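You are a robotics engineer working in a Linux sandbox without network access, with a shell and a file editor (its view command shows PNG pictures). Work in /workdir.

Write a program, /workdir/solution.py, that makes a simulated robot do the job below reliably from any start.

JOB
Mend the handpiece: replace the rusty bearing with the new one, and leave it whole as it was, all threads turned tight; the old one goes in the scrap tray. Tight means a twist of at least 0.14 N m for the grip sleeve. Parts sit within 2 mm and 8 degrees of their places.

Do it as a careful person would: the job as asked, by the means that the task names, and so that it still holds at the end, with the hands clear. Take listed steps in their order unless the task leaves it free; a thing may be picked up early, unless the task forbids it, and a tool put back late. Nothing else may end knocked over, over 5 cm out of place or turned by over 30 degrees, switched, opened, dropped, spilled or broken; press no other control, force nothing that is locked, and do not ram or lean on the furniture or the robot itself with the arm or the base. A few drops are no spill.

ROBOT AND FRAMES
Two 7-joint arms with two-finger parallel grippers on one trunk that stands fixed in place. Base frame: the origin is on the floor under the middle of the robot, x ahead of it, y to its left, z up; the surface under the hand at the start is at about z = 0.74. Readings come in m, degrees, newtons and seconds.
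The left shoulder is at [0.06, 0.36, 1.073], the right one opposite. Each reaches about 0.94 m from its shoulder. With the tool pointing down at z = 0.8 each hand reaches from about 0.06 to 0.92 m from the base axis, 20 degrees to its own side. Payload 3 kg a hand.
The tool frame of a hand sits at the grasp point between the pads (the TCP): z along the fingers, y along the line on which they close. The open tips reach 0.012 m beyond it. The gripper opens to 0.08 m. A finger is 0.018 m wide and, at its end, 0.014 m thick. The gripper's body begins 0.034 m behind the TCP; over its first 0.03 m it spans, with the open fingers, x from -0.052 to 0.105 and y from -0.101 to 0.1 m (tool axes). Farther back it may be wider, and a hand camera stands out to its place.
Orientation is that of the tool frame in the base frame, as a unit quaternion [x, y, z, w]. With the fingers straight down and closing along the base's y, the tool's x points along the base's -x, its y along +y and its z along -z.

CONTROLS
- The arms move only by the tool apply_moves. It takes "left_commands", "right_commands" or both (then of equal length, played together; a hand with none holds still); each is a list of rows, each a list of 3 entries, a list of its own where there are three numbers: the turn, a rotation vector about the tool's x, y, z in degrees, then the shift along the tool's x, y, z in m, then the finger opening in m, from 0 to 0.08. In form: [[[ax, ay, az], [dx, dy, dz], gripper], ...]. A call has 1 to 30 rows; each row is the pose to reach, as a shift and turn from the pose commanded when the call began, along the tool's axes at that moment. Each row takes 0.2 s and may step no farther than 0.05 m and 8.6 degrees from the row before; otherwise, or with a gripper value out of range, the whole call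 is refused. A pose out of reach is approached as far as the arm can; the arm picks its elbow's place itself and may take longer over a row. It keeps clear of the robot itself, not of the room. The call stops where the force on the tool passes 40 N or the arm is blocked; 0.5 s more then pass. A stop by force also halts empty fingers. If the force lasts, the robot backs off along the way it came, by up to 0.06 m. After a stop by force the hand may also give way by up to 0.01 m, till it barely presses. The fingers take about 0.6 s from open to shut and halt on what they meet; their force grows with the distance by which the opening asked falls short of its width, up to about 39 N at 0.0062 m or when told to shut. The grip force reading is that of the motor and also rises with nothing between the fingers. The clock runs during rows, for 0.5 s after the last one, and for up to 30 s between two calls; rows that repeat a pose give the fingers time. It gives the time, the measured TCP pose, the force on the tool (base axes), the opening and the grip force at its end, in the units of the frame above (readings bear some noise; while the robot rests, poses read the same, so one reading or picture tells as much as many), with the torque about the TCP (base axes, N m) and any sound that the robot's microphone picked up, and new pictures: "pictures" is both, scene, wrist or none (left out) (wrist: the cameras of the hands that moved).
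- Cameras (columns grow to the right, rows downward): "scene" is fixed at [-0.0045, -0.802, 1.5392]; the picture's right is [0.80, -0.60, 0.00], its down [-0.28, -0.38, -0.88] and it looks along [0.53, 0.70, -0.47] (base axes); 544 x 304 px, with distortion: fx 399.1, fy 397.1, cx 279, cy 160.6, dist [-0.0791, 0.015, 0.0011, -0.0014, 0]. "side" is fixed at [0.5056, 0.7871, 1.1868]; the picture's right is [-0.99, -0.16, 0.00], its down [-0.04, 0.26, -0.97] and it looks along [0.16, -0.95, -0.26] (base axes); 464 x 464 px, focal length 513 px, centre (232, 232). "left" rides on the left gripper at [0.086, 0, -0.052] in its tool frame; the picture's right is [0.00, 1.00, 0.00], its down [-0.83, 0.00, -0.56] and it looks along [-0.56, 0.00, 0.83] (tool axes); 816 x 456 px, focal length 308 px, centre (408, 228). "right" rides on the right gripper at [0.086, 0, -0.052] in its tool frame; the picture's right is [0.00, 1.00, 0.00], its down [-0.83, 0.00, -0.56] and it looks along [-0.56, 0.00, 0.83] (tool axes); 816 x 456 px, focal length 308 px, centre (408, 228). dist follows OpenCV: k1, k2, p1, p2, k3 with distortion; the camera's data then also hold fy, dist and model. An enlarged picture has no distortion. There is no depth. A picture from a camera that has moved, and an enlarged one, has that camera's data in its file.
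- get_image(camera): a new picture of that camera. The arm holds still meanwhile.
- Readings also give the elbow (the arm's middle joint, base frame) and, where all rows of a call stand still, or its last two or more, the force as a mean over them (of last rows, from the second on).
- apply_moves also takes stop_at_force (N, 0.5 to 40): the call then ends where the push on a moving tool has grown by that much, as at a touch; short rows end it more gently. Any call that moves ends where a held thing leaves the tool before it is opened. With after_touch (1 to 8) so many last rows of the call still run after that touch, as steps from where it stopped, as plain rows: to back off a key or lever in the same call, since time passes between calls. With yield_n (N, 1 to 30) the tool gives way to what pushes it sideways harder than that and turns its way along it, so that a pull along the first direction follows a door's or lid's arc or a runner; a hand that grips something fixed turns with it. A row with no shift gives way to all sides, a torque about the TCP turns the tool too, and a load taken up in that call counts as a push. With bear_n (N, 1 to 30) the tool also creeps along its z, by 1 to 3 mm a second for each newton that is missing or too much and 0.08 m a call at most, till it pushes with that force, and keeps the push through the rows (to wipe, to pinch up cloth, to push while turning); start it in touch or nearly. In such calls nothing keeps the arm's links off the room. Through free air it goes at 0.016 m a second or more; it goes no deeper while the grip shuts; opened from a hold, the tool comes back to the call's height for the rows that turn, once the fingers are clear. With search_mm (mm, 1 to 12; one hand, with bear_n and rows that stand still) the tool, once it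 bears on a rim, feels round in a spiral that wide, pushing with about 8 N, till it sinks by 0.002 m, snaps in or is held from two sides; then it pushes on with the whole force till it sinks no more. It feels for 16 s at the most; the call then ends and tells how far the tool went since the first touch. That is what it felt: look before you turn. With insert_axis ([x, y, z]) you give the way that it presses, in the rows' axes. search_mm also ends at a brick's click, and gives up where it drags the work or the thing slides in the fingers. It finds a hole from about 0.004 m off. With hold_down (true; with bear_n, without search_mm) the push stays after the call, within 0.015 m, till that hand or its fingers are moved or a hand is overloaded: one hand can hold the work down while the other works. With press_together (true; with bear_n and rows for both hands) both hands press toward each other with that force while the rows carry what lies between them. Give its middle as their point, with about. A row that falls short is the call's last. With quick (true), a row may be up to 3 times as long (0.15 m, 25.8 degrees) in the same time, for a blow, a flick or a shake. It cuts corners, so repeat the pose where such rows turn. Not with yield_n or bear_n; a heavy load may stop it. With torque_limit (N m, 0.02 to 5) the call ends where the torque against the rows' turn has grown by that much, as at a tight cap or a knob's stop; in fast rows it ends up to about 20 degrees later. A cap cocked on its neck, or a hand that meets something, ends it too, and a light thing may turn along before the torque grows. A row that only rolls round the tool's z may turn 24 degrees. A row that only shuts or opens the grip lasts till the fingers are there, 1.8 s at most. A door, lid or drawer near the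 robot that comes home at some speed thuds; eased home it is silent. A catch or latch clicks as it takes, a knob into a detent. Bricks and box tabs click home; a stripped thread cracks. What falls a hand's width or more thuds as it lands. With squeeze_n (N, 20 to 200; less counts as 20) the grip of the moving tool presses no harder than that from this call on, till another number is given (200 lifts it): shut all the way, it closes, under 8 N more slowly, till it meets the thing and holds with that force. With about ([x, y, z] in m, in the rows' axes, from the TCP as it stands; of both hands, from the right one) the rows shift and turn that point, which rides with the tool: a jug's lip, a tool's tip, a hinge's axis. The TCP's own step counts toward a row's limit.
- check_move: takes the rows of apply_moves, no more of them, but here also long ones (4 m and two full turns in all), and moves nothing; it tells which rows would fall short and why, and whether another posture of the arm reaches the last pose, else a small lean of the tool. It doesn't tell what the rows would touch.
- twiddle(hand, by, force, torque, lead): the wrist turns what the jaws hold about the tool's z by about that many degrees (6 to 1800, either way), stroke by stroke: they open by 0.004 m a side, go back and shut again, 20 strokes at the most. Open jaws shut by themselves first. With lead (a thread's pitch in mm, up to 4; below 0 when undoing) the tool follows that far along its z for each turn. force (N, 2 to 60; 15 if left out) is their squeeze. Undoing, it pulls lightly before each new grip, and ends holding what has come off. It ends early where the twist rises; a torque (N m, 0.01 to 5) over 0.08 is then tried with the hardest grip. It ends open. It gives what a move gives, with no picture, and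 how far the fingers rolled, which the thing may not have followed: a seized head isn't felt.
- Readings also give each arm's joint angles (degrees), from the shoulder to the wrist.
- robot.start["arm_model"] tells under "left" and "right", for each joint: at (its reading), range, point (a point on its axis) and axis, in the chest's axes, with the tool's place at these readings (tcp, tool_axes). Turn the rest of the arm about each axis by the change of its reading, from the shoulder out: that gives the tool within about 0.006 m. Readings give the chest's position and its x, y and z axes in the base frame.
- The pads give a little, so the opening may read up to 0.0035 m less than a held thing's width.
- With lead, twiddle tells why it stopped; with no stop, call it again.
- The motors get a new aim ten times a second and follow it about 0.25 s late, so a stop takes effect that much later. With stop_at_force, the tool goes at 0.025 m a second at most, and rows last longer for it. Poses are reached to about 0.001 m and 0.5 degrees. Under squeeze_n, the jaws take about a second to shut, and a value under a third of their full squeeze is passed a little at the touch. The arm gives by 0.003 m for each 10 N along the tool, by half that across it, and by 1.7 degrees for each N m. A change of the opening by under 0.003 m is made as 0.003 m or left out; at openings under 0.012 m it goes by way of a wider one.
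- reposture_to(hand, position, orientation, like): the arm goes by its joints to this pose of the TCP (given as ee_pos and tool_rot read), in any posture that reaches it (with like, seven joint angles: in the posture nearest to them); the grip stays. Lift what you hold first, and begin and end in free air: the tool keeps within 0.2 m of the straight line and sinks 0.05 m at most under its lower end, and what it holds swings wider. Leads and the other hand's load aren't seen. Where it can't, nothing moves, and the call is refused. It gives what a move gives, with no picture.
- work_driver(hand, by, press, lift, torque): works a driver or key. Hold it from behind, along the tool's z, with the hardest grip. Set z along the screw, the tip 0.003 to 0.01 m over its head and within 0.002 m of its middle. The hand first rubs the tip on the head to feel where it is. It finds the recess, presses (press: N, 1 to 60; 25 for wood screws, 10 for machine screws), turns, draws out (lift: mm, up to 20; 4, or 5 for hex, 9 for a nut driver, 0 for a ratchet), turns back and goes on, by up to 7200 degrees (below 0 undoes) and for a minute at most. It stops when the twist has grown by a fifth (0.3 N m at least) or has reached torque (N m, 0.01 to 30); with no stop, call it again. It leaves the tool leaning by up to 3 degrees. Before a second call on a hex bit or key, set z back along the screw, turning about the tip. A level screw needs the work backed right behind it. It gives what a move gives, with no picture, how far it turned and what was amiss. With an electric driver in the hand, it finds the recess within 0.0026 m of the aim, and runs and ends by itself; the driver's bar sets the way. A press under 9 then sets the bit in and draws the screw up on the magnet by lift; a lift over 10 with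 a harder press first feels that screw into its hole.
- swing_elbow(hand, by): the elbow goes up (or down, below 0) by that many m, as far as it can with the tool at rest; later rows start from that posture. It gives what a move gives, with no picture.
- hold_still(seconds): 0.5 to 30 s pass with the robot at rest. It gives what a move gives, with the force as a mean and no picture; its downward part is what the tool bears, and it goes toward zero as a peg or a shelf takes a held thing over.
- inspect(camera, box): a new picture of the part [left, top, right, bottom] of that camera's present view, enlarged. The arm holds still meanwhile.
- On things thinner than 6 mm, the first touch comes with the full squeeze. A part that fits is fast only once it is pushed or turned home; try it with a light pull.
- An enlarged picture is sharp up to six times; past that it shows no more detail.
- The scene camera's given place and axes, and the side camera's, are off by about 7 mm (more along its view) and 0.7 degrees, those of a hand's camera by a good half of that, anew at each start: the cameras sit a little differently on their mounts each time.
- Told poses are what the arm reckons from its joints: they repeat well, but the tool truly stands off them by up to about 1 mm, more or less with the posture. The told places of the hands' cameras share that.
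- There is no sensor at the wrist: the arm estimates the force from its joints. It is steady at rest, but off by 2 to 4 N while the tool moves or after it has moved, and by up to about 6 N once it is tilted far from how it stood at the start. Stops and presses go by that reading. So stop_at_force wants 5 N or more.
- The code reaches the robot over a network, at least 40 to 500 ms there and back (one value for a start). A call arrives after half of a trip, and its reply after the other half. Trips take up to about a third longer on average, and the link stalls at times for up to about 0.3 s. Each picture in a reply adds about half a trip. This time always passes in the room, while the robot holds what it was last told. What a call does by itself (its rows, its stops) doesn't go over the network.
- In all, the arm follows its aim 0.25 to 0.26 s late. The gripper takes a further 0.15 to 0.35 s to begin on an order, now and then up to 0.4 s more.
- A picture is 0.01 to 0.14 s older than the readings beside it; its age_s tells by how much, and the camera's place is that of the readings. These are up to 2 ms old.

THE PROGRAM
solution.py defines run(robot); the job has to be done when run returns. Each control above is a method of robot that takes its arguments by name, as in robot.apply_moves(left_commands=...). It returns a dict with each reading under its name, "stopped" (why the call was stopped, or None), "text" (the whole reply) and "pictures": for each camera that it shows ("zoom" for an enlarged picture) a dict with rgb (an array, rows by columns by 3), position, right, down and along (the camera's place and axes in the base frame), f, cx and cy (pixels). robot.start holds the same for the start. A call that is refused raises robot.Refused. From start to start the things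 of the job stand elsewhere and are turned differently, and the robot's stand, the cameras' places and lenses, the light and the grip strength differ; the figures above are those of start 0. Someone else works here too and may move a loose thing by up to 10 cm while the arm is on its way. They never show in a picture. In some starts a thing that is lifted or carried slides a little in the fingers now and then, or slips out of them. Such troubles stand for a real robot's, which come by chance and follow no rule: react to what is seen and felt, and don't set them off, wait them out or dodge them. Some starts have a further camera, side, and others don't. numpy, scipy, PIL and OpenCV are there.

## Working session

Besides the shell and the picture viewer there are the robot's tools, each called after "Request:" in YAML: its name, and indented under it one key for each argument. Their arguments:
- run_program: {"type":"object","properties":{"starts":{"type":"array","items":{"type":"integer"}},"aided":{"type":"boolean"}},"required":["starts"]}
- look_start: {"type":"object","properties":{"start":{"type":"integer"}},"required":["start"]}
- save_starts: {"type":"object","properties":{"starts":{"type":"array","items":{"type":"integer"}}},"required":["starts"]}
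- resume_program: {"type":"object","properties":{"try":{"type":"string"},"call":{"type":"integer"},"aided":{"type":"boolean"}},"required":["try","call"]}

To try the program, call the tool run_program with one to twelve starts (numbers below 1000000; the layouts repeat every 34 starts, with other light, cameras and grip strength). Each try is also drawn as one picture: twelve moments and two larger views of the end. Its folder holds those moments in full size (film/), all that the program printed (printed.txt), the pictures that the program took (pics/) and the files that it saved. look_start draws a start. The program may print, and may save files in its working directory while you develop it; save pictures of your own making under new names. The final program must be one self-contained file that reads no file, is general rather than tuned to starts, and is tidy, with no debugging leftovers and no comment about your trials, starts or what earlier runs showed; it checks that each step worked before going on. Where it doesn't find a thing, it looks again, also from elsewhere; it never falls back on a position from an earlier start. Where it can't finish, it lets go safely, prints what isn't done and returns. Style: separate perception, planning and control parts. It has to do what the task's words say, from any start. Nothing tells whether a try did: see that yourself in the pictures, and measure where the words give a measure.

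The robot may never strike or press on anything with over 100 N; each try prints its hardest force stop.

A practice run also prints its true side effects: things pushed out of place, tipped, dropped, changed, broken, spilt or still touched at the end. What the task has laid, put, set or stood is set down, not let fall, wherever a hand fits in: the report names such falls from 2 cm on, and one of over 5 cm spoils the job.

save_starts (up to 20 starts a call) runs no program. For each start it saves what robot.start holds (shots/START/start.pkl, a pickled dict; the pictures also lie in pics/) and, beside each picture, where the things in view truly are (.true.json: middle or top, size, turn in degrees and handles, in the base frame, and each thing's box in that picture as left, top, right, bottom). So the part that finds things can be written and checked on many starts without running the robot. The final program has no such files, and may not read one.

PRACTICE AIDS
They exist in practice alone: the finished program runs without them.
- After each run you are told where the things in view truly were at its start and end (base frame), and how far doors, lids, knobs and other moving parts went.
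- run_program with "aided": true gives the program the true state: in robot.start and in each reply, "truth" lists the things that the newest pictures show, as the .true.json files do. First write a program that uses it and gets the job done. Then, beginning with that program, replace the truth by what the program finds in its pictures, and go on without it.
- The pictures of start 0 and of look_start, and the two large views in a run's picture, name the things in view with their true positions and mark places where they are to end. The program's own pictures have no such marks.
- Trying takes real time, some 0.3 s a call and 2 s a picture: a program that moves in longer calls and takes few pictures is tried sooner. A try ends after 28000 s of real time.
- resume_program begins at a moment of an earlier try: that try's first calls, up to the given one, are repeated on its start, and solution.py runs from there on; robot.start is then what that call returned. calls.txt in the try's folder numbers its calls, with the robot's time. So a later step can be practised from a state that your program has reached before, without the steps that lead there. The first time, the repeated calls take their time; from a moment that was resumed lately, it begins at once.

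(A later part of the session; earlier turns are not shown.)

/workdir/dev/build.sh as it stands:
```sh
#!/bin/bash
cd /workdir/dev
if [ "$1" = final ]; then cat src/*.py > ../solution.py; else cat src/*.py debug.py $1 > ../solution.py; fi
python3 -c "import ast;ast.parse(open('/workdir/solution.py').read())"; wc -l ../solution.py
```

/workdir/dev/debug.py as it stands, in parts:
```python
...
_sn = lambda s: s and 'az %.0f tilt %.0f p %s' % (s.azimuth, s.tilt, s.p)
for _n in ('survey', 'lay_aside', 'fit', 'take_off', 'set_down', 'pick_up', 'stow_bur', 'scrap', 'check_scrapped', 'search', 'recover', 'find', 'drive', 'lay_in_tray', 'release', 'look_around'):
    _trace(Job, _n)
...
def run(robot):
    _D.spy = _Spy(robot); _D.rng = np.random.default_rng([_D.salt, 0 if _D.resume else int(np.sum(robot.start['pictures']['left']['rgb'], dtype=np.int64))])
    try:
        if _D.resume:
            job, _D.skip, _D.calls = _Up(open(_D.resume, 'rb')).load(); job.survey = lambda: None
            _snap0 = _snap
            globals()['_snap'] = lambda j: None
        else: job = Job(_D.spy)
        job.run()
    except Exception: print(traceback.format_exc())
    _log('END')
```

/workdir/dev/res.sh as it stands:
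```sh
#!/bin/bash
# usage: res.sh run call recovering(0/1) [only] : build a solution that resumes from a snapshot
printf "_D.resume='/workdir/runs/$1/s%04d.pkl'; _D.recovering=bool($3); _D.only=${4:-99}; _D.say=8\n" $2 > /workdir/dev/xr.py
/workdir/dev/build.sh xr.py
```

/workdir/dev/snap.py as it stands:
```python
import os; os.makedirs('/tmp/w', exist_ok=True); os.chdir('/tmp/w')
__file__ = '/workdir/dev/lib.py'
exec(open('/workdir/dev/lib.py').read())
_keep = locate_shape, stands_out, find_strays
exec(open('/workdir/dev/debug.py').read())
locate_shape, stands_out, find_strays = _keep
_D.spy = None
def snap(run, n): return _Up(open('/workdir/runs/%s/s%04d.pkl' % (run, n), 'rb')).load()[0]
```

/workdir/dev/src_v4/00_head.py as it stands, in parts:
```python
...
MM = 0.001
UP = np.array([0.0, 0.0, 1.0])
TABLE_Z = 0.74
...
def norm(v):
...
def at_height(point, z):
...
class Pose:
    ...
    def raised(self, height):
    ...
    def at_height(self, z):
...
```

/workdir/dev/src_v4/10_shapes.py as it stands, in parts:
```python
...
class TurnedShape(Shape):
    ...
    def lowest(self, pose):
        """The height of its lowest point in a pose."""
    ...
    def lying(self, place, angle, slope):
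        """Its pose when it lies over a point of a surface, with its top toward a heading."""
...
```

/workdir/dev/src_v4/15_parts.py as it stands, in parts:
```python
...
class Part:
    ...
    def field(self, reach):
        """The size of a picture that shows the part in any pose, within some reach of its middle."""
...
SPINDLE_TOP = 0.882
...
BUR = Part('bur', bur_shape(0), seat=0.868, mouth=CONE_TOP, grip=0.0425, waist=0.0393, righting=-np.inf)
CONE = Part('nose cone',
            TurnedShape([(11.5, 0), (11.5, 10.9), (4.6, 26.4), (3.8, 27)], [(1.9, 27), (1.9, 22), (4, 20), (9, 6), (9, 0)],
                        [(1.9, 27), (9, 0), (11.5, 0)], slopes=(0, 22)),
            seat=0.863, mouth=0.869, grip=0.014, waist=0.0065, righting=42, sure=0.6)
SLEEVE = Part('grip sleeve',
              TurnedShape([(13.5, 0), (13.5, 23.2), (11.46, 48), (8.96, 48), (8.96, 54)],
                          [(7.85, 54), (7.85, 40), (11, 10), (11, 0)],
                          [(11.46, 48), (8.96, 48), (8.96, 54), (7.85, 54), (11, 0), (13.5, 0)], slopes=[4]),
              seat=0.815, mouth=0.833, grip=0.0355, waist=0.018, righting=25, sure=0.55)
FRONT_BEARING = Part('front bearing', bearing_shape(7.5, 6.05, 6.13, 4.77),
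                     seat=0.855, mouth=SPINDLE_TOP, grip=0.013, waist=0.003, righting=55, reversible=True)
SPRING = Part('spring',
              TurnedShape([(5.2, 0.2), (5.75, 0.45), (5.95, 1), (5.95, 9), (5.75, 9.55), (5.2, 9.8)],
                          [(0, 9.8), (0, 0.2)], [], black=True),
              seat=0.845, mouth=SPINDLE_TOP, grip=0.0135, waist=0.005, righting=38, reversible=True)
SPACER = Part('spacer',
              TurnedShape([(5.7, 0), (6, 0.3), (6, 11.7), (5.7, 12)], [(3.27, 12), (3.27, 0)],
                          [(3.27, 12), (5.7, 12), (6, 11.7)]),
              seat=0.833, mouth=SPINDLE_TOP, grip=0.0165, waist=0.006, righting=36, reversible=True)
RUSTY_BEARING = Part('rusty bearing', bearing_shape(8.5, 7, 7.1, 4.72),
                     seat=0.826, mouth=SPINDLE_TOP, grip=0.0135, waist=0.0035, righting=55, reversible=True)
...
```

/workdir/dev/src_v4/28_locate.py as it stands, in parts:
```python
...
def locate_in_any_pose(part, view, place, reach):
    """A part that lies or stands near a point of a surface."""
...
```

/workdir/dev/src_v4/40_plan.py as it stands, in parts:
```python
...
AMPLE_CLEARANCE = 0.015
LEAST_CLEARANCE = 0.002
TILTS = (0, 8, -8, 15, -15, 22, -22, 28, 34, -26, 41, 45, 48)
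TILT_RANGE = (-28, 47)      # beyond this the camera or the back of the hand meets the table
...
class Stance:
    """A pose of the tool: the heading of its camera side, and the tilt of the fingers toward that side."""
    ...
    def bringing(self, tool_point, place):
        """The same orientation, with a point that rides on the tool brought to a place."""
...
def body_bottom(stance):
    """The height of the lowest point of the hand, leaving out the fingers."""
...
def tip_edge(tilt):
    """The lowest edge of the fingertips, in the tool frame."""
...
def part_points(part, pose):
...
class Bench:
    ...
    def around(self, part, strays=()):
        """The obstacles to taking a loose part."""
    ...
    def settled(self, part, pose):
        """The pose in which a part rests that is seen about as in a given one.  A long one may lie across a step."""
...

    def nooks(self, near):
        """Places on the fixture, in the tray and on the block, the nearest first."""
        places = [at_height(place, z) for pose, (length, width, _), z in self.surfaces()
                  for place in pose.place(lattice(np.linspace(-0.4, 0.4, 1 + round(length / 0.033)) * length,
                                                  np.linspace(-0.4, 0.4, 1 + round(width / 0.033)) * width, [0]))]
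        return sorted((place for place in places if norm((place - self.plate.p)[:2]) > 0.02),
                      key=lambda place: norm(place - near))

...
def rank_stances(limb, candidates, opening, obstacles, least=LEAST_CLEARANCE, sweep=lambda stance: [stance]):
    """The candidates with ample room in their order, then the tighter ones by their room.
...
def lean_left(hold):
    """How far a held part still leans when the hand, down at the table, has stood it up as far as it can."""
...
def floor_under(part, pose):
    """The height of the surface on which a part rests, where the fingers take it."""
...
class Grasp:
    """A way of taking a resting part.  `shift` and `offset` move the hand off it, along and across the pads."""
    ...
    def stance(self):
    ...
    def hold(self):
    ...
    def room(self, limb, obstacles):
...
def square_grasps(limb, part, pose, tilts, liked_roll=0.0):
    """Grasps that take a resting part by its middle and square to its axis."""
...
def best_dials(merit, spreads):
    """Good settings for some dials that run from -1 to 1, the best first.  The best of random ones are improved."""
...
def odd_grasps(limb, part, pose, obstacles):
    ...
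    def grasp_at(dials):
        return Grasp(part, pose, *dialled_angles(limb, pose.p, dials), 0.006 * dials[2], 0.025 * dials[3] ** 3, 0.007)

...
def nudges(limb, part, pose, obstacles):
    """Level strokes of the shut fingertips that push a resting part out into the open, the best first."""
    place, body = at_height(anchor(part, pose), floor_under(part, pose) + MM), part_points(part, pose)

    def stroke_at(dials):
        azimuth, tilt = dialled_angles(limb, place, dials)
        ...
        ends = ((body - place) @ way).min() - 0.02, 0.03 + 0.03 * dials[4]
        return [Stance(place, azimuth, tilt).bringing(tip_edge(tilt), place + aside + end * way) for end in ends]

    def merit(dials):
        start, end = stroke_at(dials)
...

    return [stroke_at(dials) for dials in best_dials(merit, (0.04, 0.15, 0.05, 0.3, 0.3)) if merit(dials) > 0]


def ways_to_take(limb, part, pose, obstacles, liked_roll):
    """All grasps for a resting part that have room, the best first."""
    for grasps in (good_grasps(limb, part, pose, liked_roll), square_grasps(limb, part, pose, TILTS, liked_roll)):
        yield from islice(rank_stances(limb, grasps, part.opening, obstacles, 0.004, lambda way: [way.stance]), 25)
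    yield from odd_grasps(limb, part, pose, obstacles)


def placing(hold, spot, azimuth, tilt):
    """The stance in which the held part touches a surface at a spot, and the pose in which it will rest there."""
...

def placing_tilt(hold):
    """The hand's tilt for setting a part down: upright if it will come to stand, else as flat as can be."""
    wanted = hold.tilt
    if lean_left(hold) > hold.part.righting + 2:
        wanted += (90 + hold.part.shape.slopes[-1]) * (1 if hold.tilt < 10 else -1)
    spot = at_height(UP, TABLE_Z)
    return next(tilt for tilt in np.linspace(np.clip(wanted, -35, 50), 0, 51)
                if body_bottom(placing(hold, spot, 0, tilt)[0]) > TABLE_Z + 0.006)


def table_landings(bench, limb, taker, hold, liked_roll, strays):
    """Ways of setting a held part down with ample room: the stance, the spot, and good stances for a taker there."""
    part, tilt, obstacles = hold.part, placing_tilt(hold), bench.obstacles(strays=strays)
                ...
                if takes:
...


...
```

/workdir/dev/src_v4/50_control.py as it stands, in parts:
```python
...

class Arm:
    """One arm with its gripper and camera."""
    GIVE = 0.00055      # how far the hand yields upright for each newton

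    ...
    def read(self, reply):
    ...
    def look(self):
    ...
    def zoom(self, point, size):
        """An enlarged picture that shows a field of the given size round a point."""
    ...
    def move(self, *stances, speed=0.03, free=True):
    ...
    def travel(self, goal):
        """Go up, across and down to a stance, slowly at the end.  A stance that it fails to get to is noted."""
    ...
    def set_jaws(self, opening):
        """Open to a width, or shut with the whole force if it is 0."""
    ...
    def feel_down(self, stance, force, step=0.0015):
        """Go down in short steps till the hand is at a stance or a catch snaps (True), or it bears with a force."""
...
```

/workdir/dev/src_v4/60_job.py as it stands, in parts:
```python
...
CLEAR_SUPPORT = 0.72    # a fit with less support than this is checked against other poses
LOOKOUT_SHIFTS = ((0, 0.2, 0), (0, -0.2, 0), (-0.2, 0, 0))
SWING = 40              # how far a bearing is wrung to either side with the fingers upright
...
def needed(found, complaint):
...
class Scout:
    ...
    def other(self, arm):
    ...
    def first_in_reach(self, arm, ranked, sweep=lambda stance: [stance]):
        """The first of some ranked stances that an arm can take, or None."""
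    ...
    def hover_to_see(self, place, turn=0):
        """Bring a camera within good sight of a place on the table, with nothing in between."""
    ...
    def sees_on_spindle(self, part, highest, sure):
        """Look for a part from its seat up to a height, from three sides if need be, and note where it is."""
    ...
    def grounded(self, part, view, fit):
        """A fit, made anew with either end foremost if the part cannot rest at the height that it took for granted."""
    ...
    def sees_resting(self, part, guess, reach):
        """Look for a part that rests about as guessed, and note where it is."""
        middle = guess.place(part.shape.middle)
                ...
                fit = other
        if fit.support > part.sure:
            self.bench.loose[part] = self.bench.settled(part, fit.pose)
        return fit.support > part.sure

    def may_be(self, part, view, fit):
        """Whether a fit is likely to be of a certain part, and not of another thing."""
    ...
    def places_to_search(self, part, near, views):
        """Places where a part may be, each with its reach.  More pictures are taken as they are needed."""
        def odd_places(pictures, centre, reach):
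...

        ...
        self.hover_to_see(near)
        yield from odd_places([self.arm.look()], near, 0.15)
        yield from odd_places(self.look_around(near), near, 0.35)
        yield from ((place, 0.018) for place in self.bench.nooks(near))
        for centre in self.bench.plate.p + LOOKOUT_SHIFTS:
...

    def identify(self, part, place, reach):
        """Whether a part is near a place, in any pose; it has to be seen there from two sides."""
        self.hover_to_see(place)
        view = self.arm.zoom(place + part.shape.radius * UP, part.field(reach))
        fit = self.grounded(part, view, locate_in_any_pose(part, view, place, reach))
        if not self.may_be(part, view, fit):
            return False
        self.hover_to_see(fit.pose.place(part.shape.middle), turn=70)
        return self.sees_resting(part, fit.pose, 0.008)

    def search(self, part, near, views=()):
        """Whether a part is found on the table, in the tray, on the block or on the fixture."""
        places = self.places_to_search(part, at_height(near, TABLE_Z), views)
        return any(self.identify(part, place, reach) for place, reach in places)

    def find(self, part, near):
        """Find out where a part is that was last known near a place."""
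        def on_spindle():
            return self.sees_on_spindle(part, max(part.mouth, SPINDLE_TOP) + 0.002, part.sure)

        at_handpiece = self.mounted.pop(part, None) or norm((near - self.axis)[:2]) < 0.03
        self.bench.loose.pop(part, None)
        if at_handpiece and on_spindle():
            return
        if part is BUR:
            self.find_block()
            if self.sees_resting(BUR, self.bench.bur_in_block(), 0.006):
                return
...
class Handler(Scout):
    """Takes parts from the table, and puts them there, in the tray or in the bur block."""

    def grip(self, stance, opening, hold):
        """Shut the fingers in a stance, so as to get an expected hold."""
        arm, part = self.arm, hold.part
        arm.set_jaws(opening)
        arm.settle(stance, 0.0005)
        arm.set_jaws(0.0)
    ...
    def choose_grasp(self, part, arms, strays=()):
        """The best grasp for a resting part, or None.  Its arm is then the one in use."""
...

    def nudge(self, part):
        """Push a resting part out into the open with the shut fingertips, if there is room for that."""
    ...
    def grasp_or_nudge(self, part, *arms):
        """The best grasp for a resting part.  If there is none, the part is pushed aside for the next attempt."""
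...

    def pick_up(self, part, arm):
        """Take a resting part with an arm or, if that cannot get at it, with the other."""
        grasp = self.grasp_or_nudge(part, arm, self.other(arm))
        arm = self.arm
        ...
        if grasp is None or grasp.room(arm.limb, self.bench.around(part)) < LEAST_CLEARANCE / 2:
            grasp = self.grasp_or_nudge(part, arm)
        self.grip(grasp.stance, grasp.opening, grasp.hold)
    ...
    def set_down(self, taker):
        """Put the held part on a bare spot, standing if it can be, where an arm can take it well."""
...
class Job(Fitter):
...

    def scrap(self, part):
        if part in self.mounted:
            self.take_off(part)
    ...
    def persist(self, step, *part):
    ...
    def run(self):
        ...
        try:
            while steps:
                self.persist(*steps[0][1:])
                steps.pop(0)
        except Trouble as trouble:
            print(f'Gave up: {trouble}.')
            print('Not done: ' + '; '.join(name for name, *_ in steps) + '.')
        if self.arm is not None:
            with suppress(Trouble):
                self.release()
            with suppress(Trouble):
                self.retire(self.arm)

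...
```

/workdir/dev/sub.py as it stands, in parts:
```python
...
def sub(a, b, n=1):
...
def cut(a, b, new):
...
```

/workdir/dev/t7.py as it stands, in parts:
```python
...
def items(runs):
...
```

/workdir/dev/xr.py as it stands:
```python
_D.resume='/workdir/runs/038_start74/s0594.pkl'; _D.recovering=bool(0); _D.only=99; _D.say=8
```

```bash
cd /workdir && cat dev/src/25_table.py; sed -n 1,120p dev/src/00_head.py
```

```text
# ======================================================================================
# Perception: telling the things on the table by their colours
# ======================================================================================

def tint_of(rgb):
    """Logarithms of red over green, of blue over green, and of green."""
    red, green, blue = np.moveaxis(np.log(rgb + 6.0), -1, 0)
    return np.stack([red - green, blue - green, green], -1)


def table_tint(view):
    """The tint of the table, which fills most of the space before the robot."""
    colours = view.colours(lattice(np.arange(0.5, 0.86, 0.01), span(0.35, 0.01), [TABLE_Z]))
    return np.median(tint_of(colours if len(colours) else view.rgb.reshape(-1, 3)), 0)


# The tests take tints from which the table's tint has been subtracted.
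def is_table(red, blue, light):
    return (abs(red) < 0.07) & (blue > -0.2) & (blue < 0.09) & (light > -0.9)


def is_blue(red, blue, light):
    return (blue > 0.14) & (blue - red > 0.15)


def is_red(red, blue, light):
    return (red > 0.5) & (blue > -0.1)


def is_wood(red, blue, light):
    return (red > 0.13) & (blue < -0.13) & (light > -0.9)


def is_green(red, blue, light):
    return (red < -0.35) & (blue < -0.15)


def is_paper(red, blue, light):
    return (red > 0.09) & (blue > -0.08) & (light > -0.3)


@dataclass
class Patch:
    """The rectangle round a connected area; its long side lies along the x axis of its pose."""
    pose: Pose
    length: float
    width: float
    table_around: float


class TopView:
    """Pictures laid onto a horizontal plane, one layer for each."""

    def __init__(self, views, centre, reach, cell, z=TABLE_Z):
        steps = span(reach, cell)
        self.cell = cell
        self.points = (at_height(centre, z) + lattice(steps, steps, [0])).reshape(len(steps), len(steps), 3)
        pixels = [view.project(self.points) for view in views]
        self.shown = np.array([view.shows(where) for view, where in zip(views, pixels)])
        self.tints = np.array([tint_of(sample(view.smooth, where)) - view.table_tint
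                               for view, where in zip(views, pixels)])
        self.table = self.anywhere(is_table)

    def anywhere(self, test):
        return (test(*np.moveaxis(self.tints, -1, 0)) & self.shown).any(0)

    def disc(self, radius):
        return disc(radius / self.cell)

    def patches(self, mask, gap):
        """The connected areas of a mask, with narrow gaps bridged."""
        labels, count = ndimage.label(cv2.morphologyEx(mask.astype(np.uint8), cv2.MORPH_CLOSE, self.disc(gap)))
        patches = []
        for label in np.nonzero(np.bincount(labels.ravel())[1:] >= 4)[0] + 1:
            area = labels == label
            centre, sides, angle = cv2.minAreaRect((self.points[area][:, :2] / MM).astype(np.float32))
            inner, outer = (cv2.dilate(area.astype(np.uint8), self.disc(radius)) for radius in (0.006, 0.016))
            ring = (outer > inner) & self.shown.any(0)
            pose = Pose(at_height(np.array(centre) * MM, TABLE_Z), turned(UP * (angle + 90 * (sides[1] > sides[0]))))
            patches.append(Patch(pose, max(sides) * MM + self.cell, min(sides) * MM + self.cell,
                                 float(self.table[ring].mean()) if ring.any() else 0.0))
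        return patches


def find_rectangle(views, centre, reach, test, size):
    """Pose of the flat-topped thing of a given colour and size that stands on the table, or None."""
    length, width, height = size
    top = TopView(views, centre, reach, 2 * MM, TABLE_Z + 0.8 * height)
    rated = [(abs(np.log(patch.length / length)) + abs(np.log(patch.width / width)) + 1 - patch.table_around, patch)
             for patch in top.patches(top.anywhere(test) & ~top.table, 3 * MM) if patch.table_around > 0.35]
    misfit, patch = min(rated, key=lambda pair: pair[0], default=(np.inf, None))
    return patch.pose if misfit < 1.1 else None


def find_card(views, centre):
    """Pose of the front edge of the card's foot, with x pointing into the card, or None."""
    top = TopView(views, centre, 0.5, 4 * MM)
    paper = (top.anywhere(is_paper) & ~top.table).astype(np.float32)
    table = top.table.astype(np.float32)
    half = CARD_SIZE[0] / 2
    behind = lattice([0.004, 0.008], span(half - 0.005, 0.012), [0])
    before = np.vstack([lattice([-0.004, -0.008], span(half - 0.005, 0.012), [0]),
                        lattice([0.002], [-half - 0.02, -half - 0.012, half + 0.012, half + 0.02] * 5, [0])])
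    border = (cv2.dilate(table, top.disc(top.cell)) * paper > 0) & (np.linalg.norm(top.points - centre, axis=2) < 0.35)
    feet = top.points[border]
    best, pose = 0.62, None
    for angle in np.arange(0, 360, 1.5):
        rotation = turned(UP * angle)
        facing = feet[(feet - centre) @ rotation[:, 0] > 0.05]
        if len(facing):
            scores = np.prod([sample(layer, (facing[:, None] + probes @ rotation.T - top.points[0, 0])[..., 1::-1]
                                     / top.cell).mean(1) for layer, probes in ((paper, behind), (table, before))], 0)
            if scores.max() > best:
                best, pose = scores.max(), Pose(facing[scores.argmax()], rotation)
    return pose


def sharp_patches(view, centre, reach):
    """The small things with sharp edges that a picture shows on the bare table."""
    top = TopView([view], centre, reach, 1.5 * MM, TABLE_Z + 0.003)
    in_the_open = cv2.erode(top.shown[0].astype(np.uint8), top.disc(0.004)) > 0
    edges = (cv2.morphologyEx(top.tints[0], cv2.MORPH_GRADIENT, top.disc(top.cell)) > (0.15, 0.2, 0.35)).any(2)
    near_edges = cv2.dilate((edges & in_the_open).astype(np.uint8), top.disc(0.003)) > 0
    return [patch for patch in top.patches(near_edges & in_the_open & ~top.table, 3 * MM)
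            if patch.width > 0.004 and 0.008 < patch.length < 0.15 and patch.table_around > 0.6]


def find_strays(views, known_bodies, centre, reach):
    """Patches on the table that belong to none of the known things, the nearest first."""
    patches = [patch for view in views for patch in sharp_patches(view.ignoring(known_bodies), centre, reach)]
    strays = []
    for patch in sorted(patches, key=lambda patch: norm(patch.pose.p - centre)):
        if all(norm(patch.pose.p - other.pose.p) > 0.012 for other in strays):
            strays.append(patch)
    return strays
"""Replace the rusty bearing of a handpiece and leave the handpiece whole.

The file has five parts: geometry and the shapes of the things, perception, planning, control,
and the job itself.  Lengths are in metres and angles in degrees unless a name says otherwise.
"""
from contextlib import suppress
from copy import copy
from dataclasses import dataclass, field, replace
from functools import cached_property
from itertools import islice

import cv2
import numpy as np
from scipy import ndimage
from scipy.spatial.distance import cdist
from scipy.spatial.transform import Rotation

# ======================================================================================
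# Geometry
# ======================================================================================

MM = 0.001
UP = np.array([0.0, 0.0, 1.0])
TABLE_Z = 0.74


def unit(v):
    v = np.asarray(v, float)
    return v / np.maximum(np.linalg.norm(v, axis=-1, keepdims=True), 1e-12)


def norm(v):
    return float(np.linalg.norm(v))


def turned(vector):
    """Rotation matrix of a rotation vector."""
    return Rotation.from_rotvec(vector, degrees=True).as_matrix()


def turn_of(matrix):
    """Rotation vector of a rotation matrix."""
    return Rotation.from_matrix(matrix).as_rotvec(degrees=True)


def angle_between(a, b):
    return float(np.degrees(np.arccos(np.clip(unit(a) @ unit(b), -1, 1))))


def aligning(a, b):
    """The smallest rotation that takes the direction a to the direction b."""
    pivot = np.cross(a, b)
    if norm(pivot) < 1e-9:
        pivot = np.cross(a, [0.3, 0.5, 0.8])
    return turned(unit(pivot) * angle_between(a, b))


def at_height(point, z):
    return np.array([point[0], point[1], z], float)


def heading(vector):
    return float(np.degrees(np.arctan2(vector[1], vector[0])))


def towards(angle):
    return np.array([np.cos(np.radians(angle)), np.sin(np.radians(angle)), 0.0])


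def wrapped(angle):
    return (angle + 180.0) % 360.0 - 180.0


def lattice(*axes):
    """All combinations of the given coordinates, one point a row."""
    return np.stack(np.meshgrid(*axes, indexing='ij'), -1).reshape(-1, len(axes)).astype(float)


def span(reach, step):
    """Values from -reach to reach, zero among them."""
    count = int(round(reach / step))
    return np.arange(-count, count + 1) * step


@dataclass(frozen=True)
class Pose:
    p: np.ndarray
    R: np.ndarray = field(default_factory=lambda: np.eye(3))

    @property
    def axis(self):
        return self.R[:, 2]

    @property
    def is_upright(self):
        return self.axis[2] > 0.7

    def place(self, points):
        return np.asarray(points, float) @ self.R.T + self.p

    def local(self, points):
        return (np.asarray(points, float) - self.p) @ self.R

    def inverse(self):
        return Pose(-self.p @ self.R, self.R.T)

    def __matmul__(self, other):
        return Pose(self.place(other.p), self.R @ other.R)

    def shifted(self, vector):
        return Pose(self.p + vector, self.R)

    def raised(self, height):
        return self.shifted(height * UP)

    def at_height(self, z):
        return Pose(at_height(self.p, z), self.R)

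    def swung(self, rotation, pivot):
        return Pose(pivot + rotation @ (self.p - pivot), rotation @ self.R)
```

```bash
cd /workdir && cat > /tmp/onsp.py <<'E'
import re,glob,collections,numpy as np
T=collections.defaultdict(list);F=collections.defaultdict(list)
for f in glob.glob('runs/03[7-9]*/log.txt')+glob.glob('runs/04[0-4]*/log.txt'):
    ax=None; last=''
    for l in open(f):
        m=re.search(r'find_axis\s+\[([^\]]*)\]',l)
        if m: ax=np.array(m.group(1).split(),float)
        m=re.search(r'fit o\d+ (.*?) sup ([\d.]+) seen ([\d.]+) at \[([^\]]*)\] lean ([\d.]+) err \[([^\]]*)\]',l)
        if m and ax is not None:
            p=np.array(m.group(4).split(),float); e=np.array(m.group(6).split(),float)
            if np.linalg.norm(p[:2]-ax[:2])<0.001 and 0.81<p[2]<0.9 and float(m.group(5))<4:
                (T if np.linalg.norm(e)<4 else F)[m.group(1)].append(float(m.group(2)))
for k in T:
    print('%-14s true n=%d'%(k,len(T[k])),np.percentile(T[k],[0,2,10,50]).round(2),' false n=%d'%len(F[k]),np.sort(F[k])[::-1][:8])
E
python3 /tmp/onsp.py
```

```text
bur            true n=106 [0.61 0.65 0.69 0.76]  false n=4 [0.75 0.26 0.17 0.11]
nose cone      true n=101 [0.23 0.69 0.86 0.94]  false n=7 [0.64 0.63 0.62 0.62 0.61 0.61 0.6 ]
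grip sleeve    true n=114 [0.29 0.44 0.68 0.74]  false n=5 [0.34 0.3  0.28 0.28 0.21]
front bearing  true n=99 [0.25 0.26 0.7  0.74]  false n=7 [0.31 0.29 0.29 0.28 0.25 0.23 0.22]
spring         true n=107 [0.51 0.53 0.62 0.74]  false n=6 [0.3  0.29 0.29 0.26 0.26 0.25]
spacer         true n=98 [0.67 0.69 0.71 0.75]  false n=15 [0.31 0.31 0.31 0.3  0.29 0.29 0.28 0.27]
rusty bearing  true n=174 [0.19 0.23 0.74 0.78]  false n=7 [0.32 0.32 0.31 0.29 0.25 0.22 0.19]
```

```bash
cd /workdir && cat > /tmp/rest.py <<'E'
import re,glob,collections,numpy as np
T=collections.defaultdict(list)
for f in glob.glob('runs/03[3-9]*/log.txt')+glob.glob('runs/04[0-4]*/log.txt'):
    best={}
    for l in open(f):
        m=re.search(r' c(\d+) +fit o\d+ (.*?) sup ([\d.]+) seen ([\d.]+) at \[([^\]]*)\] lean ([\d.]+) err \[([^\]]*)\] tilt (\d+)',l)
        if m:
            p=np.array(m.group(5).split(),float); e=np.array(m.group(7).split(),float)
            if p[2]<0.765 and np.linalg.norm(e)<5 and float(m.group(4))>0.9:
                k=(m.group(2),'up' if int(m.group(8))<20 or int(m.group(8))>160 else 'lying'); kk=(k,m.group(1))
                best[kk]=max(best.get(kk,0),float(m.group(3)))
    for (k,c),v in best.items(): T[k].append(v)
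for k in sorted(T): print('%-28s n=%d'%(k,len(T[k])),np.percentile(T[k],[0,2,10,25,50]).round(2))
E
python3 /tmp/rest.py
```

```text
('bur', 'lying')             n=175 [0.47 0.51 0.58 0.62 0.67]
('bur', 'up')                n=95 [0.66 0.68 0.7  0.72 0.76]
('front bearing', 'lying')   n=17 [0.51 0.51 0.53 0.55 0.61]
('front bearing', 'up')      n=119 [0.55 0.76 0.79 0.83 0.87]
('grip sleeve', 'lying')     n=94 [0.3  0.43 0.51 0.56 0.66]
('grip sleeve', 'up')        n=111 [0.62 0.64 0.67 0.69 0.72]
('nose cone', 'lying')       n=19 [0.42 0.43 0.47 0.68 0.7 ]
('nose cone', 'up')          n=98 [0.32 0.83 0.86 0.89 0.91]
('rusty bearing', 'lying')   n=47 [0.31 0.33 0.49 0.62 0.73]
('rusty bearing', 'up')      n=342 [0.2  0.24 0.81 0.85 0.87]
('spacer', 'lying')          n=40 [0.31 0.35 0.47 0.62 0.84]
('spacer', 'up')             n=154 [0.16 0.71 0.76 0.82 0.86]
('spring', 'lying')          n=53 [0.38 0.41 0.49 0.56 0.64]
('spring', 'up')             n=147 [0.22 0.26 0.64 0.74 0.82]
```

```bash
cd /workdir && cat dev/sub.py && grep -n "TRAY_SIZE =\|BLOCK_SIZE =\|PLATE_SIZE =\|CLAMP" dev/src/10_shapes.py dev/src/15_parts.py && cat > /tmp/e1.py <<'E'
exec(open('/workdir/dev/sub.py').read())
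# setting down
cut('def placing_tilt(hold):', 'def table_landings(', '''def placing_tilt(hold):
    """The hand's tilt for setting a part down: standing, from as low as can be so that it does not bounce; else flat."""
    part, wanted = hold.part, hold.tilt
    if lean_left(hold) > part.righting + 2:
        wanted += (90 + part.shape.slopes[-1]) * (1 if hold.tilt < 10 else -1)
    stances = [placing(hold, TABLE_Z * UP, 0, tilt)[0] for tilt in np.linspace(np.clip(wanted, -35, 50), 0, 51)]
    clear = [stance for stance in stances if body_bottom(stance) > TABLE_Z + 0.006]
    steady = [stance for stance in clear if abs(stance.tilt - hold.tilt) < part.righting - 6]
    return min(steady, key=lambda stance: (stance.pose @ hold.pose).place(part.shape.middle)[2], default=clear[0]).tilt


''')
# odd grasps and nudges
sub('0.025 * dials[3] ** 3', '0.031 * dials[3] ** 3')
sub('''        return [Stance(place, azimuth, tilt).bringing(tip_edge(tilt), place + aside + end * way) for end in ends]
''', '''        touch = place + aside + headroom * max(dials[5], 0) * UP
        return [Stance(place, azimuth, tilt).bringing(tip_edge(tilt), touch + end * way) for end in ends]
''')
sub('''floor_under(part, pose) + MM), part_points(part, pose)
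''', '''floor_under(part, pose) + MM), part_points(part, pose)
    headroom = min(body[:, 2].max() - place[2] - 0.003, 0.008)
''')
sub('best_dials(merit, (0.04, 0.15, 0.05, 0.3, 0.3))', 'best_dials(merit, (0.04, 0.15, 0.05, 0.3, 0.3, 0.3))')
sub('''def ways_to_take(limb, part, pose, obstacles, liked_roll):''', '''def hindrance(bench, limb, part):
    """Another loose part that alone leaves no room to take a resting part squarely, or None."""
    grasps = square_grasps(limb, part, bench.loose[part], TILTS)

    def has_room_without(other):
        rest = {each: pose for each, pose in bench.loose.items() if each is not other}
        obstacles = replace(bench, loose=rest).around(part)
        return any(grasp.room(limb, obstacles) >= FAIR_CLEARANCE for grasp in grasps)

    if has_room_without(None):
        return None
    return next((other for other in bench.loose if other is not part and has_room_without(other)), None)


def ways_to_take(limb, part, pose, obstacles, liked_roll):''')
sub('''rank_stances(limb, grasps, part.opening, obstacles, 0.004, lambda way: [way.stance]), 25)''', '''rank_stances(limb, grasps, part.opening, obstacles, FAIR_CLEARANCE, lambda way: [way.stance]), 25)''')
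sub('''LEAST_CLEARANCE = 0.002
''', '''FAIR_CLEARANCE = 0.004
LEAST_CLEARANCE = 0.002
''')
sub('''class Arm:
''', '''class InTheWay(Exception):
    """A part has to be moved before a step can go on."""

    def __init__(self, part):
        super().__init__(part.name)
        self.part = part


class Arm:
''')
cut('    def nudge(self, part):', '    def pick_up(', '''    def nudge(self, part, arm):
        """Push a resting part out into the open with the shut fingertips.  Returns False if there is no room for that."""
        pose = self.bench.loose[part]
        stroke = self.first_in_reach(arm, nudges(arm.limb, part, pose, self.bench.around(part)), list)
        if stroke is None or (part is BUR and pose.is_upright):
            return False
        arm.set_jaws(0.0)
        arm.travel(stroke[0].raised(0.025))
        if arm.feel_down(stroke[0], 3, 0.002):
            arm.move(stroke[1], speed=0.003, free=False)
        arm.move(arm.stance.raised(0.025), speed=0.005)
        arm.set_jaws(part.opening)
        return True

    def grasp_or_make_room(self, part, *arms):
        """The best grasp for a resting part.  If there is none, it or its neighbour is moved for the next attempt."""
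        neighbour = hindrance(self.bench, arms[0].limb, part)
        if neighbour and neighbour not in self.moved_aside:
            self.moved_aside.add(neighbour)
            raise InTheWay(neighbour)
        grasp = self.choose_grasp(part, arms)
        if grasp is None and not self.nudge(part, self.worker):
            self.nudge(part, self.other(self.worker))
        return needed(grasp, f'the {part.name} cannot be got at')

''')
sub('grasp = self.grasp_or_nudge(part, arm, self.other(arm))', 'grasp = self.grasp_or_make_room(part, arm, self.other(arm))')
sub('grasp = self.grasp_or_nudge(part, arm)', 'grasp = self.grasp_or_make_room(part, arm)')
sub('''in the tray or in the bur block."""

''', '''in the tray or in the bur block."""

    def __init__(self, robot):
        super().__init__(robot)
        self.moved_aside = set()    # the parts that have once been in the way of another

''')
sub('''    def scrap(self, part):
''', '''    def move_aside(self, part):
        if self.arm.hold is None:
            self.pick_up(part, self.worker)
        self.set_down(self.worker)

    def scrap(self, part):
''')
sub('''        try:
            while steps:
                self.persist(*steps[0][1:])
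                steps.pop(0)
        except Trouble as trouble:
            print(f'Gave up: {trouble}.')
            print('Not done: ' + '; '.join(name for name, *_ in steps) + '.')
''', '''        while steps:
            try:
                self.persist(*steps[0][1:])
                steps.pop(0)
            except InTheWay as need:
                steps.insert(0, (f'move the {need.part.name} out of the way', self.move_aside, need.part))
            except Trouble as trouble:
                print(f'Gave up: {trouble}.')
                print('Not done: ' + '; '.join(name for name, *_ in steps) + '.')
                break
''')
# searching
sub('''        """Look for a part that rests about as guessed, and note where it is."""''', '''        """Look for a part that rests about as guessed, and note where it is.  Returns the support, or 0 if unseen."""''')
sub('''        if fit.support > part.sure:
            self.bench.loose[part] = self.bench.settled(part, fit.pose)
        return fit.support > part.sure
''', '''        if fit.support <= part.sure:
            return 0.0
        self.bench.loose[part] = self.bench.settled(part, fit.pose)
        return fit.support
''')
sub('''        yield from odd_places([self.arm.look()], near, 0.15)
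''', '''        yield from odd_places([self.arm.look()], near, 0.15)
        yield near, 0.018
''')
cut('    def identify(self, part, place, reach):', '    def find(self, part, near):', '''    def identify(self, part, place, reach):
        """How well a part is seen near a place, in any pose; it has to be seen there from two sides."""
        self.hover_to_see(place)
        view = self.arm.zoom(place + part.shape.radius * UP, part.field(reach))
        fit = self.grounded(part, view, locate_in_any_pose(part, view, place, reach))
        if not self.may_be(part, view, fit):
            return 0.0
        self.hover_to_see(fit.pose.place(part.shape.middle), turn=70)
        return min(fit.support, self.sees_resting(part, fit.pose, 0.008))

    def search(self, part, near, views=()):
        """Whether a part is found on the table, in the tray, on the block or on the fixture.

        The edges of other things may pass for a part, so a faint find beside one only counts if there is no better.
        """
        faint = []
        for place, reach in self.places_to_search(part, at_height(near, TABLE_Z), views):
            support = self.identify(part, place, reach)
            if support > FAINT_SUPPORT or (support and self.bench.is_in_the_open(part)):
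                return True
            if support:
                faint.append((support, self.bench.loose.pop(part)))
        if faint:
            self.bench.loose[part] = max(faint, key=lambda find: find[0])[1]
        return bool(faint)

''')
sub('''LOOKOUT_SHIFTS = ''', '''FAINT_SUPPORT = 0.65
LOOKOUT_SHIFTS = ''')
sub('''    def nooks(self, near):''', '''    def is_in_the_open(self, part):
        return cdist(part_points(part, self.loose[part])[:, :2], self.obstacles(part)[:, :2]).min() > 0.03

    def nooks(self, near):''')
sub('''            return self.sees_on_spindle(part, max(part.mouth, SPINDLE_TOP) + 0.002, part.sure)
''', '''            sure = CLEAR_SUPPORT if part is CONE else part.sure     # the end of the sleeve looks much like the cone
            return self.sees_on_spindle(part, max(part.mouth, SPINDLE_TOP) + 0.002, sure)
''')
E
python3 /tmp/e1.py && dev/build.sh final && python3 dev/undef.py
```

```text
import glob
def _file(a):
    fs=[p for p in sorted(glob.glob('/workdir/dev/src/*.py'))+['/workdir/dev/debug.py'] if a in open(p).read()]
    assert fs, ('missing', a)
    return fs[0]
def sub(a, b, n=1):
    p=_file(a); s=open(p).read(); assert n==0 or s.count(a)==n, (p,a,s.count(a)); open(p,'w').write(s.replace(a,b))
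def cut(a, b, new):
    p=_file(a); s=open(p).read(); assert s.count(a)==1,(p,a,s.count(a)); i=s.index(a); j=s.index(b,i+1) if b else len(s); open(p,'w').write(s[:i]+new+s[j:])
dev/src/10_shapes.py:150:PLATE_SIZE = (0.110, 0.085, 0.006)
dev/src/10_shapes.py:151:CLAMP_SIZE = (0.049, 0.049, 0.038)
dev/src/10_shapes.py:152:CLAMP_SCREW = lattice([-0.029, 0.029], span(0.018, 0.006), [0.026])      # where its head may stand out
dev/src/10_shapes.py:153:BLOCK_SIZE = (0.060, 0.034, 0.020)
dev/src/10_shapes.py:154:TRAY_SIZE = (0.100, 0.080, 0.022)
2386 ../solution.py
undefined []
unused []
unknown attrs []
long lines [562, 957, 1973, 2033]
```

```bash
cd /workdir && python3 - <<'E'
exec(open('/workdir/dev/sub.py').read())
sub("job.survey = lambda: None", "job.survey = lambda: None; job.__dict__.setdefault('moved_aside', set())")
sub("'release', 'look_around'):", "'release', 'look_around', 'move_aside'):")
E
cat > /tmp/t3.py <<'E'
exec(open('/workdir/dev/snap.py').read())
for part in (SPRING,SPACER,FRONT_BEARING,RUSTY_BEARING,CONE,SLEEVE,BUR):
    out=[]
    for pose,tilts in ((part.shape.lying(np.array([.6,0,.74]),0,part.shape.slopes[0]),(48,34,-26,0)),(Pose(np.array([.6,0,.74])),(0,15,-22,34))):
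        for t in tilts:
            h=Grasp(part,pose,0 if t>=0 else 180,t).hold
            pt=placing_tilt(h); st,rest=placing(h,np.array([.6,0,.74]),0,pt)
            out.append('%d/%d>%d d%.1f %s'%(t,h.tilt,pt,(part.shape.lowest(st.pose@h.pose)-.74)*1e3,'U' if rest.is_upright else 'L'))
    print(part.name,' | '.join(out))
E
python3 /tmp/t3.py; for s in 80 82 89 90; do echo == $s; grep "TROUBLE\|TEST DROP" runs/044_start$s/log.txt | cut -c8-120 | tail -9; done
```

```text
spring 48/-42>-10 d0.2 U | 34/-56>-24 d1.8 U | -26/64>33 d2.2 U | 0/89>0 d0.0 L | 0/0>0 d0.0 U | 15/15>15 d0.0 U | -22/-22>-22 d0.0 U | 34/34>34 d0.0 U
spacer 48/-42>-14 d0.0 U | 34/-56>-26 d0.9 U | -26/64>35 d1.1 U | 0/89>0 d0.0 L | 0/0>0 d0.0 U | 15/15>15 d0.0 U | -22/-22>-22 d0.0 U | 34/34>34 d0.0 U
front bearing 48/-42>-4 d0.0 U | 34/-56>-14 d0.0 U | -26/64>20 d0.0 U | 0/89>41 d4.1 U | 0/0>0 d0.0 U | 15/15>15 d0.0 U | -22/-22>-22 d0.0 U | 34/34>34 d0.0 U
rusty bearing 48/-42>-6 d0.0 U | 34/-56>-16 d0.0 U | -26/64>22 d0.0 U | 0/89>41 d3.8 U | 0/0>0 d0.0 U | 15/15>15 d0.0 U | -22/-22>-22 d0.0 U | 34/34>34 d0.0 U
nose cone 48/138>26 d0.0 L | 34/124>12 d0.0 L | -26/-115>-3 d0.0 L | 0/89>46 d0.8 U | 0/0>0 d0.0 U | 15/15>15 d0.0 U | -22/-22>-22 d0.0 U | 34/34>34 d0.0 U
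grip sleeve 48/142>48 d0.0 L | 34/128>34 d0.0 L | -26/-120>-26 d0.0 L | 0/94>0 d0.0 L | 0/0>0 d0.0 U | 15/15>15 d0.0 U | -22/-22>-22 d0.0 U | 34/34>34 d0.0 U
bur 48/135>46 d0.0 L | 34/121>34 d0.0 L | -26/-113>-26 d0.0 L | 0/87>0 d0.0 L | 0/0>50 d0.0 L | 15/15>-32 d0.0 L | -22/-22>47 d0.0 L | 34/34>-28 d0.0 L
== 80
c253   TEST DROP rusty bearing row 8/11 [ 0.63   -0.0202  0.9523]
c321   TROUBLE in pick_up : the spacer cannot be got at
c345   TROUBLE in pick_up : the spacer cannot be got at
c369   TROUBLE in pick_up : the spacer cannot be got at
c403   TROUBLE in pick_up : the spacer cannot be got at
c426   TROUBLE in pick_up : the spacer cannot be got at
c450   TROUBLE in pick_up : the spacer cannot be got at
c473   TROUBLE in pick_up : the spacer cannot be got at
c496   TROUBLE in pick_up : the spacer cannot be got at
== 82
c180   TEST DROP spacer row 6/9 [0.6859 0.2731 0.9462]
c319    TROUBLE in grip : the left hand was stopped: stopped in row 9 (left hand): the force on the tool passed i
c328   TROUBLE in pick_up : the spacer cannot be got at
c337   TROUBLE in pick_up : the spacer cannot be got at
c346   TROUBLE in pick_up : the spacer cannot be got at
c363   TROUBLE in pick_up : the spacer cannot be got at
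c372   TROUBLE in pick_up : the spacer cannot be got at
c381   TROUBLE in pick_up : the spacer cannot be got at
c390   TROUBLE in pick_up : the spacer cannot be got at
== 89
c468   TEST DROP grip sleeve row 13/33 [0.7111 0.2793 0.9651]
c621  TEST DROP nose cone row 11/12 [0.763  0.164  0.9472]
c631   TROUBLE in grip : the fingers did not close on the nose cone
c639   TROUBLE in grip : the fingers did not close on the nose cone
c645   TROUBLE in grip : the fingers did not close on the nose cone
c651   TROUBLE in grip : the fingers did not close on the nose cone
c659   TROUBLE in grip : the fingers did not close on the nose cone
c665   TROUBLE in grip : the fingers did not close on the nose cone
c671   TROUBLE in grip : the fingers did not close on the nose cone
== 90
c269  TEST DROP new bearing row 18/22 [0.8009 0.1442 0.9469]
c303   TROUBLE in pick_up : the new bearing cannot be got at
c313   TROUBLE in pick_up : the new bearing cannot be got at
c324   TROUBLE in pick_up : the new bearing cannot be got at
c334   TROUBLE in pick_up : the new bearing cannot be got at
c360   TROUBLE in pick_up : the new bearing cannot be got at
c389   TROUBLE in pick_up : the new bearing cannot be got at
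c400   TROUBLE in pick_up : the new bearing cannot be got at
```

```bash
cd /workdir && for s in 80 82 89 90 91; do echo $s $(ls runs/044_start$s/ | grep '^s0\|^s1' | tr -d 'spkl.' | tr '\n' ' '); done; dev/res.sh 044_start91 920 1 1
```

```text
80 0030 0069 0094 0123 0152 0180 0193 0222 0254 0278 0321 0345 0369 0403 0426 0450 0473
82 0030 0044 0061 0087 0103 0115 0131 0142 0168 0181 0192 0236 0308 0319 0328 0337 0346 0363 0372 0381
89 0030 0072 0097 0125 0143 0154 0169 0180 0205 0248 0292 0331 0347 0395 0422 0441 0469 0607 0622 0631 0639 0645 0651 0659 0665
90 0030 0070 0100 0128 0157 0183 0208 0255 0270 0303 0313 0324 0334 0360 0389
91 0030 0076 0091 0334 0364 0380 0391 0416 0442 0470 0510 0555 0715 0730 0817 0831 0856 0920 0970 1136 1365 1379 1419 1462 1492 1518 1541 1590
2546 ../solution.py
```

Request:
resume_program:
  try: "044_start91"
  call: 920
  aided: true

```text
start 91: the program ran to its end; ended at 1881 s after 85 calls; force stops 0; side effects: none; picture: runs/046_start91/film.png
truly, at the start (base frame, m): bearing middle [0.752, -0.093, 0.743], turned 11.0 degrees; grip sleeve middle [0.69, 0.07, 0.842], turned -90.0 degrees; nose cone middle [0.69, 0.07, 0.877], turned -90.0 degrees; grinding bur middle [0.69, 0.07, 0.892], turned -90.0 degrees; scrap tray top [0.7, -0.18, 0.744], turned -90.0 degrees; bur block middle [0.77, 0.27, 0.75], turned -90.0 degrees; scrap tray middle [0.7, -0.18, 0.751], turned -90.0 degrees
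truly, at the end (base frame, m): bearing middle [0.69, 0.07, 0.83], turned 21.0 degrees; brass spacer middle [0.69, 0.07, 0.839], turned 153.0 degrees; preload spring middle [0.69, 0.07, 0.85], turned 179.0 degrees; red bearing middle [0.612, 0.137, 0.743], turned -91.0 degrees; grip sleeve middle [0.66, 0.218, 0.767], turned -86.0 degrees; nose cone middle [0.557, 0.07, 0.753], turned -106.0 degrees; rusty bearing middle [0.697, -0.18, 0.747], turned 109.0 degrees; scrap tray top [0.7, -0.18, 0.744], turned -90.0 degrees
truly, parts that move: top case trolley drawer slides from 0 (shut) to 355 (open) mm: 0 at the start, 0 to 0 on the way, 0 at the end
```

```bash
cd /workdir && cut -c8-150 runs/046_start91/log.txt | grep -v "fit o\|stands_out" | head -40; dev/res.sh 044_start91 1379 1 1
```

```text
c920 > recover spring
c920  > release 
c921  > find spring
c921   > search spring
c924       strays o001 ['[ 0.539 -0.023] 10x5']
c930      identify spring 0.4629712021646557 at [ 0.5387 -0.0234  0.74  ]
c930 > fit spring
c930  > pick_up spring
c931     choose_grasp spring az 121 tilt 45 p [ 0.5407 -0.0248  0.7549] skew 0 shift 0 off 0 hold -46 left room 25.6
c939     choose_grasp spring az 25 tilt 48 p [ 0.5379 -0.0241  0.7547] skew 0 shift 0 off 0 hold -42 left room 54.8
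c943     grip  left p [ 0.5375 -0.0243  0.7551] lag 0.2 w 0.0104 q7 -38 tilt 48
c946     check_hold  foot [-1.2 -0.1 11.7] tilt -42.2 w 0.0104
c946  > set_down 
c948     spot_on_table  az 126 tilt -12 p [ 0.5369 -0.0191  0.7537]
c952     check_hold  foot [-1.3  0.3 11.6] tilt -42.2 w 0.0104
c958     feel_down  False to 0.7521 p [ 0.5366 -0.0194  0.7545] lag 3.0 w 0.0104
c964  > pick_up spring
c965     choose_grasp spring az 136 tilt 0 p [ 0.5382 -0.0216  0.7533] skew 0 shift 0 off 0 hold 0 left room 20.8
c973     grip  left p [ 0.5383 -0.0212  0.7532] lag -0.1 w 0.0106 q7 24 tilt 0
c975     check_hold  foot [ 0.  -0.  13.2] tilt -0.0 w 0.0106
c977    check_hold  foot [ 0.  -0.  13.1] tilt -0.2 w 0.0106
c977  > enter spring
c990     feel_down  True to 0.8901 p [0.6899 0.0691 0.8892] lag 0.1 w 0.0106
c990    enter spring True
c990  > drive spring
c998     feel_down  True to 0.8581 p [0.6905 0.0694 0.8582] lag 1.1 w 0.0104
c1002    is_home spring True off 0.6
c1002 > release 
c1005 END
2546 ../solution.py
```

Request:
resume_program:
  try: "044_start91"
  call: 1379
  aided: true

```text
start 91: the program ran to its end; ended at 2726 s after 112 calls; force stops 0; side effects: none; picture: runs/047_start91/film.png
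truly, at the start (base frame, m): bearing middle [0.752, -0.093, 0.743], turned 11.0 degrees; grip sleeve middle [0.69, 0.07, 0.842], turned -90.0 degrees; nose cone middle [0.69, 0.07, 0.877], turned -90.0 degrees; grinding bur middle [0.69, 0.07, 0.892], turned -90.0 degrees; scrap tray top [0.7, -0.18, 0.744], turned -90.0 degrees; bur block middle [0.77, 0.27, 0.75], turned -90.0 degrees; scrap tray middle [0.7, -0.18, 0.751], turned -90.0 degrees
truly, at the end (base frame, m): bearing middle [0.69, 0.07, 0.829], turned 21.0 degrees; brass spacer middle [0.69, 0.07, 0.839], turned 152.0 degrees; preload spring middle [0.69, 0.07, 0.85], turned -163.0 degrees; red bearing middle [0.69, 0.07, 0.858], turned -3.0 degrees; grip sleeve middle [0.66, 0.218, 0.767], turned -86.0 degrees; nose cone middle [0.559, 0.063, 0.753], turned -102.0 degrees; grinding bur middle [0.771, 0.269, 0.769], turned -83.0 degrees; rusty bearing middle [0.697, -0.18, 0.747], turned 109.0 degrees; scrap tray top [0.7, -0.18, 0.744], turned -90.0 degrees
```

```bash
cd /workdir && cut -c8-150 runs/047_start91/log.txt | grep "identify\|choose_grasp\|strays" | head -20; dev/res.sh 044_start80 321 1 1
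```

```text
c1396      identify front bearing 0.0 at [0.6705 0.0854 0.74  ]
c1408       strays o008 ['[ 0.747 -0.177] 50x5', '[0.325 0.121] 9x7']
c1418      identify front bearing 0.6423642105547726 at [ 0.747  -0.1771  0.74  ]
c1425      identify front bearing 0.6097309217386389 at [0.3247 0.1214 0.74  ]
c1428     choose_grasp front bearing az 88 tilt 48 p [0.3276 0.1187 0.7548] skew 0 shift 0 off 0 hold -43 left room 115.7
c1431      strays o021 ['[0.298 0.079] 9x6']
c1432     choose_grasp front bearing az 88 tilt -26 p [0.3278 0.1239 0.7548] skew 0 shift 0 off 0 hold 63 left room 125.8
c1438     choose_grasp front bearing az 88 tilt 48 p [0.3263 0.1212 0.7548] skew 0 shift 0 off 0 hold -41 left room 116.6
c1462     choose_grasp front bearing az 155 tilt 0 p [0.5717 0.1714 0.753 ] skew 0 shift 0 off 0 hold -0 left room 20.0
2546 ../solution.py
```

Request:
resume_program:
  try: "044_start80"
  call: 321
  aided: true

```text
start 80: the program ran to its end; ended at 931 s after 108 calls; force stops 0; side effects: hp worn was dropped, not set down; picture: runs/048_start80/film.png
truly, at the start (base frame, m): bearing middle [0.658, 0.113, 0.743], turned -169.0 degrees; grip sleeve middle [0.74, 0.02, 0.842], turned -90.0 degrees; nose cone middle [0.74, 0.02, 0.877], turned -90.0 degrees; grinding bur middle [0.74, 0.02, 0.892], turned -90.0 degrees; scrap tray top [0.63, -0.021, 0.744], turned 154.0 degrees
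truly, at the end (base frame, m): bearing middle [0.74, 0.02, 0.83], turned -115.0 degrees; brass spacer middle [0.706, 0.013, 0.752], turned -139.0 degrees; red bearing middle [0.499, 0.022, 0.743], turned -109.0 degrees; grip sleeve middle [0.665, 0.217, 0.767], turned -86.0 degrees; nose cone middle [0.559, 0.112, 0.753], turned -96.0 degrees; grinding bur middle [0.821, 0.221, 0.769], turned -65.0 degrees; rusty bearing middle [0.629, -0.017, 0.747], turned -67.0 degrees; scrap tray top [0.63, -0.021, 0.744], turned 154.0 degrees
c363 pick_up : the spacer cannot be got at
c372 pick_up : the spacer cannot be got at
c381 pick_up : the spacer cannot be got at
c390 pick_up : the spacer cannot be got at
c399 pick_up : the spacer cannot be got at
c408 pick_up : the spacer cannot be got at
c417 pick_up : the spacer cannot be got at
c426 pick_up : the spacer cannot be got at
Gave up: the spacer cannot be got at.
Not done: fit the spacer; fit the spring; fit the front bearing; fit the grip sleeve; fit the nose cone; fit the bur; see that the rusty bearing is in the scrap tray.
```

```bash
cd /workdir && dev/res.sh 044_start82 308 0 2
```

```text
2546 ../solution.py
```

Request:
resume_program:
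  try: "044_start82"
  call: 308
  aided: true

```text
start 82: the program ran to its end; ended at 821 s after 33 calls; force stops 0; side effects: none; picture: runs/049_start82/film.png
truly, at the start (base frame, m): bearing middle [0.688, 0.052, 0.743], turned 152.0 degrees; grip sleeve middle [0.74, 0.17, 0.842], turned -90.0 degrees; nose cone middle [0.74, 0.17, 0.877], turned -90.0 degrees; grinding bur middle [0.74, 0.17, 0.892], turned -90.0 degrees; scrap tray top [0.75, -0.08, 0.744], turned -90.0 degrees
truly, at the end (base frame, m): bearing middle [0.74, 0.17, 0.83], turned 130.0 degrees; brass spacer middle [0.702, 0.239, 0.746], turned -84.0 degrees; preload spring middle [0.586, 0.065, 0.745], turned -106.0 degrees; red bearing middle [0.635, 0.249, 0.743], turned -84.0 degrees; grip sleeve middle [0.676, 0.335, 0.767], turned 28.0 degrees; nose cone middle [0.601, 0.17, 0.753], turned -99.0 degrees; grinding bur middle [0.776, 0.267, 0.742], turned -29.0 degrees; rusty bearing middle [0.736, -0.08, 0.747], turned 113.0 degrees; scrap tray top [0.75, -0.08, 0.744], turned -90.0 degrees
```

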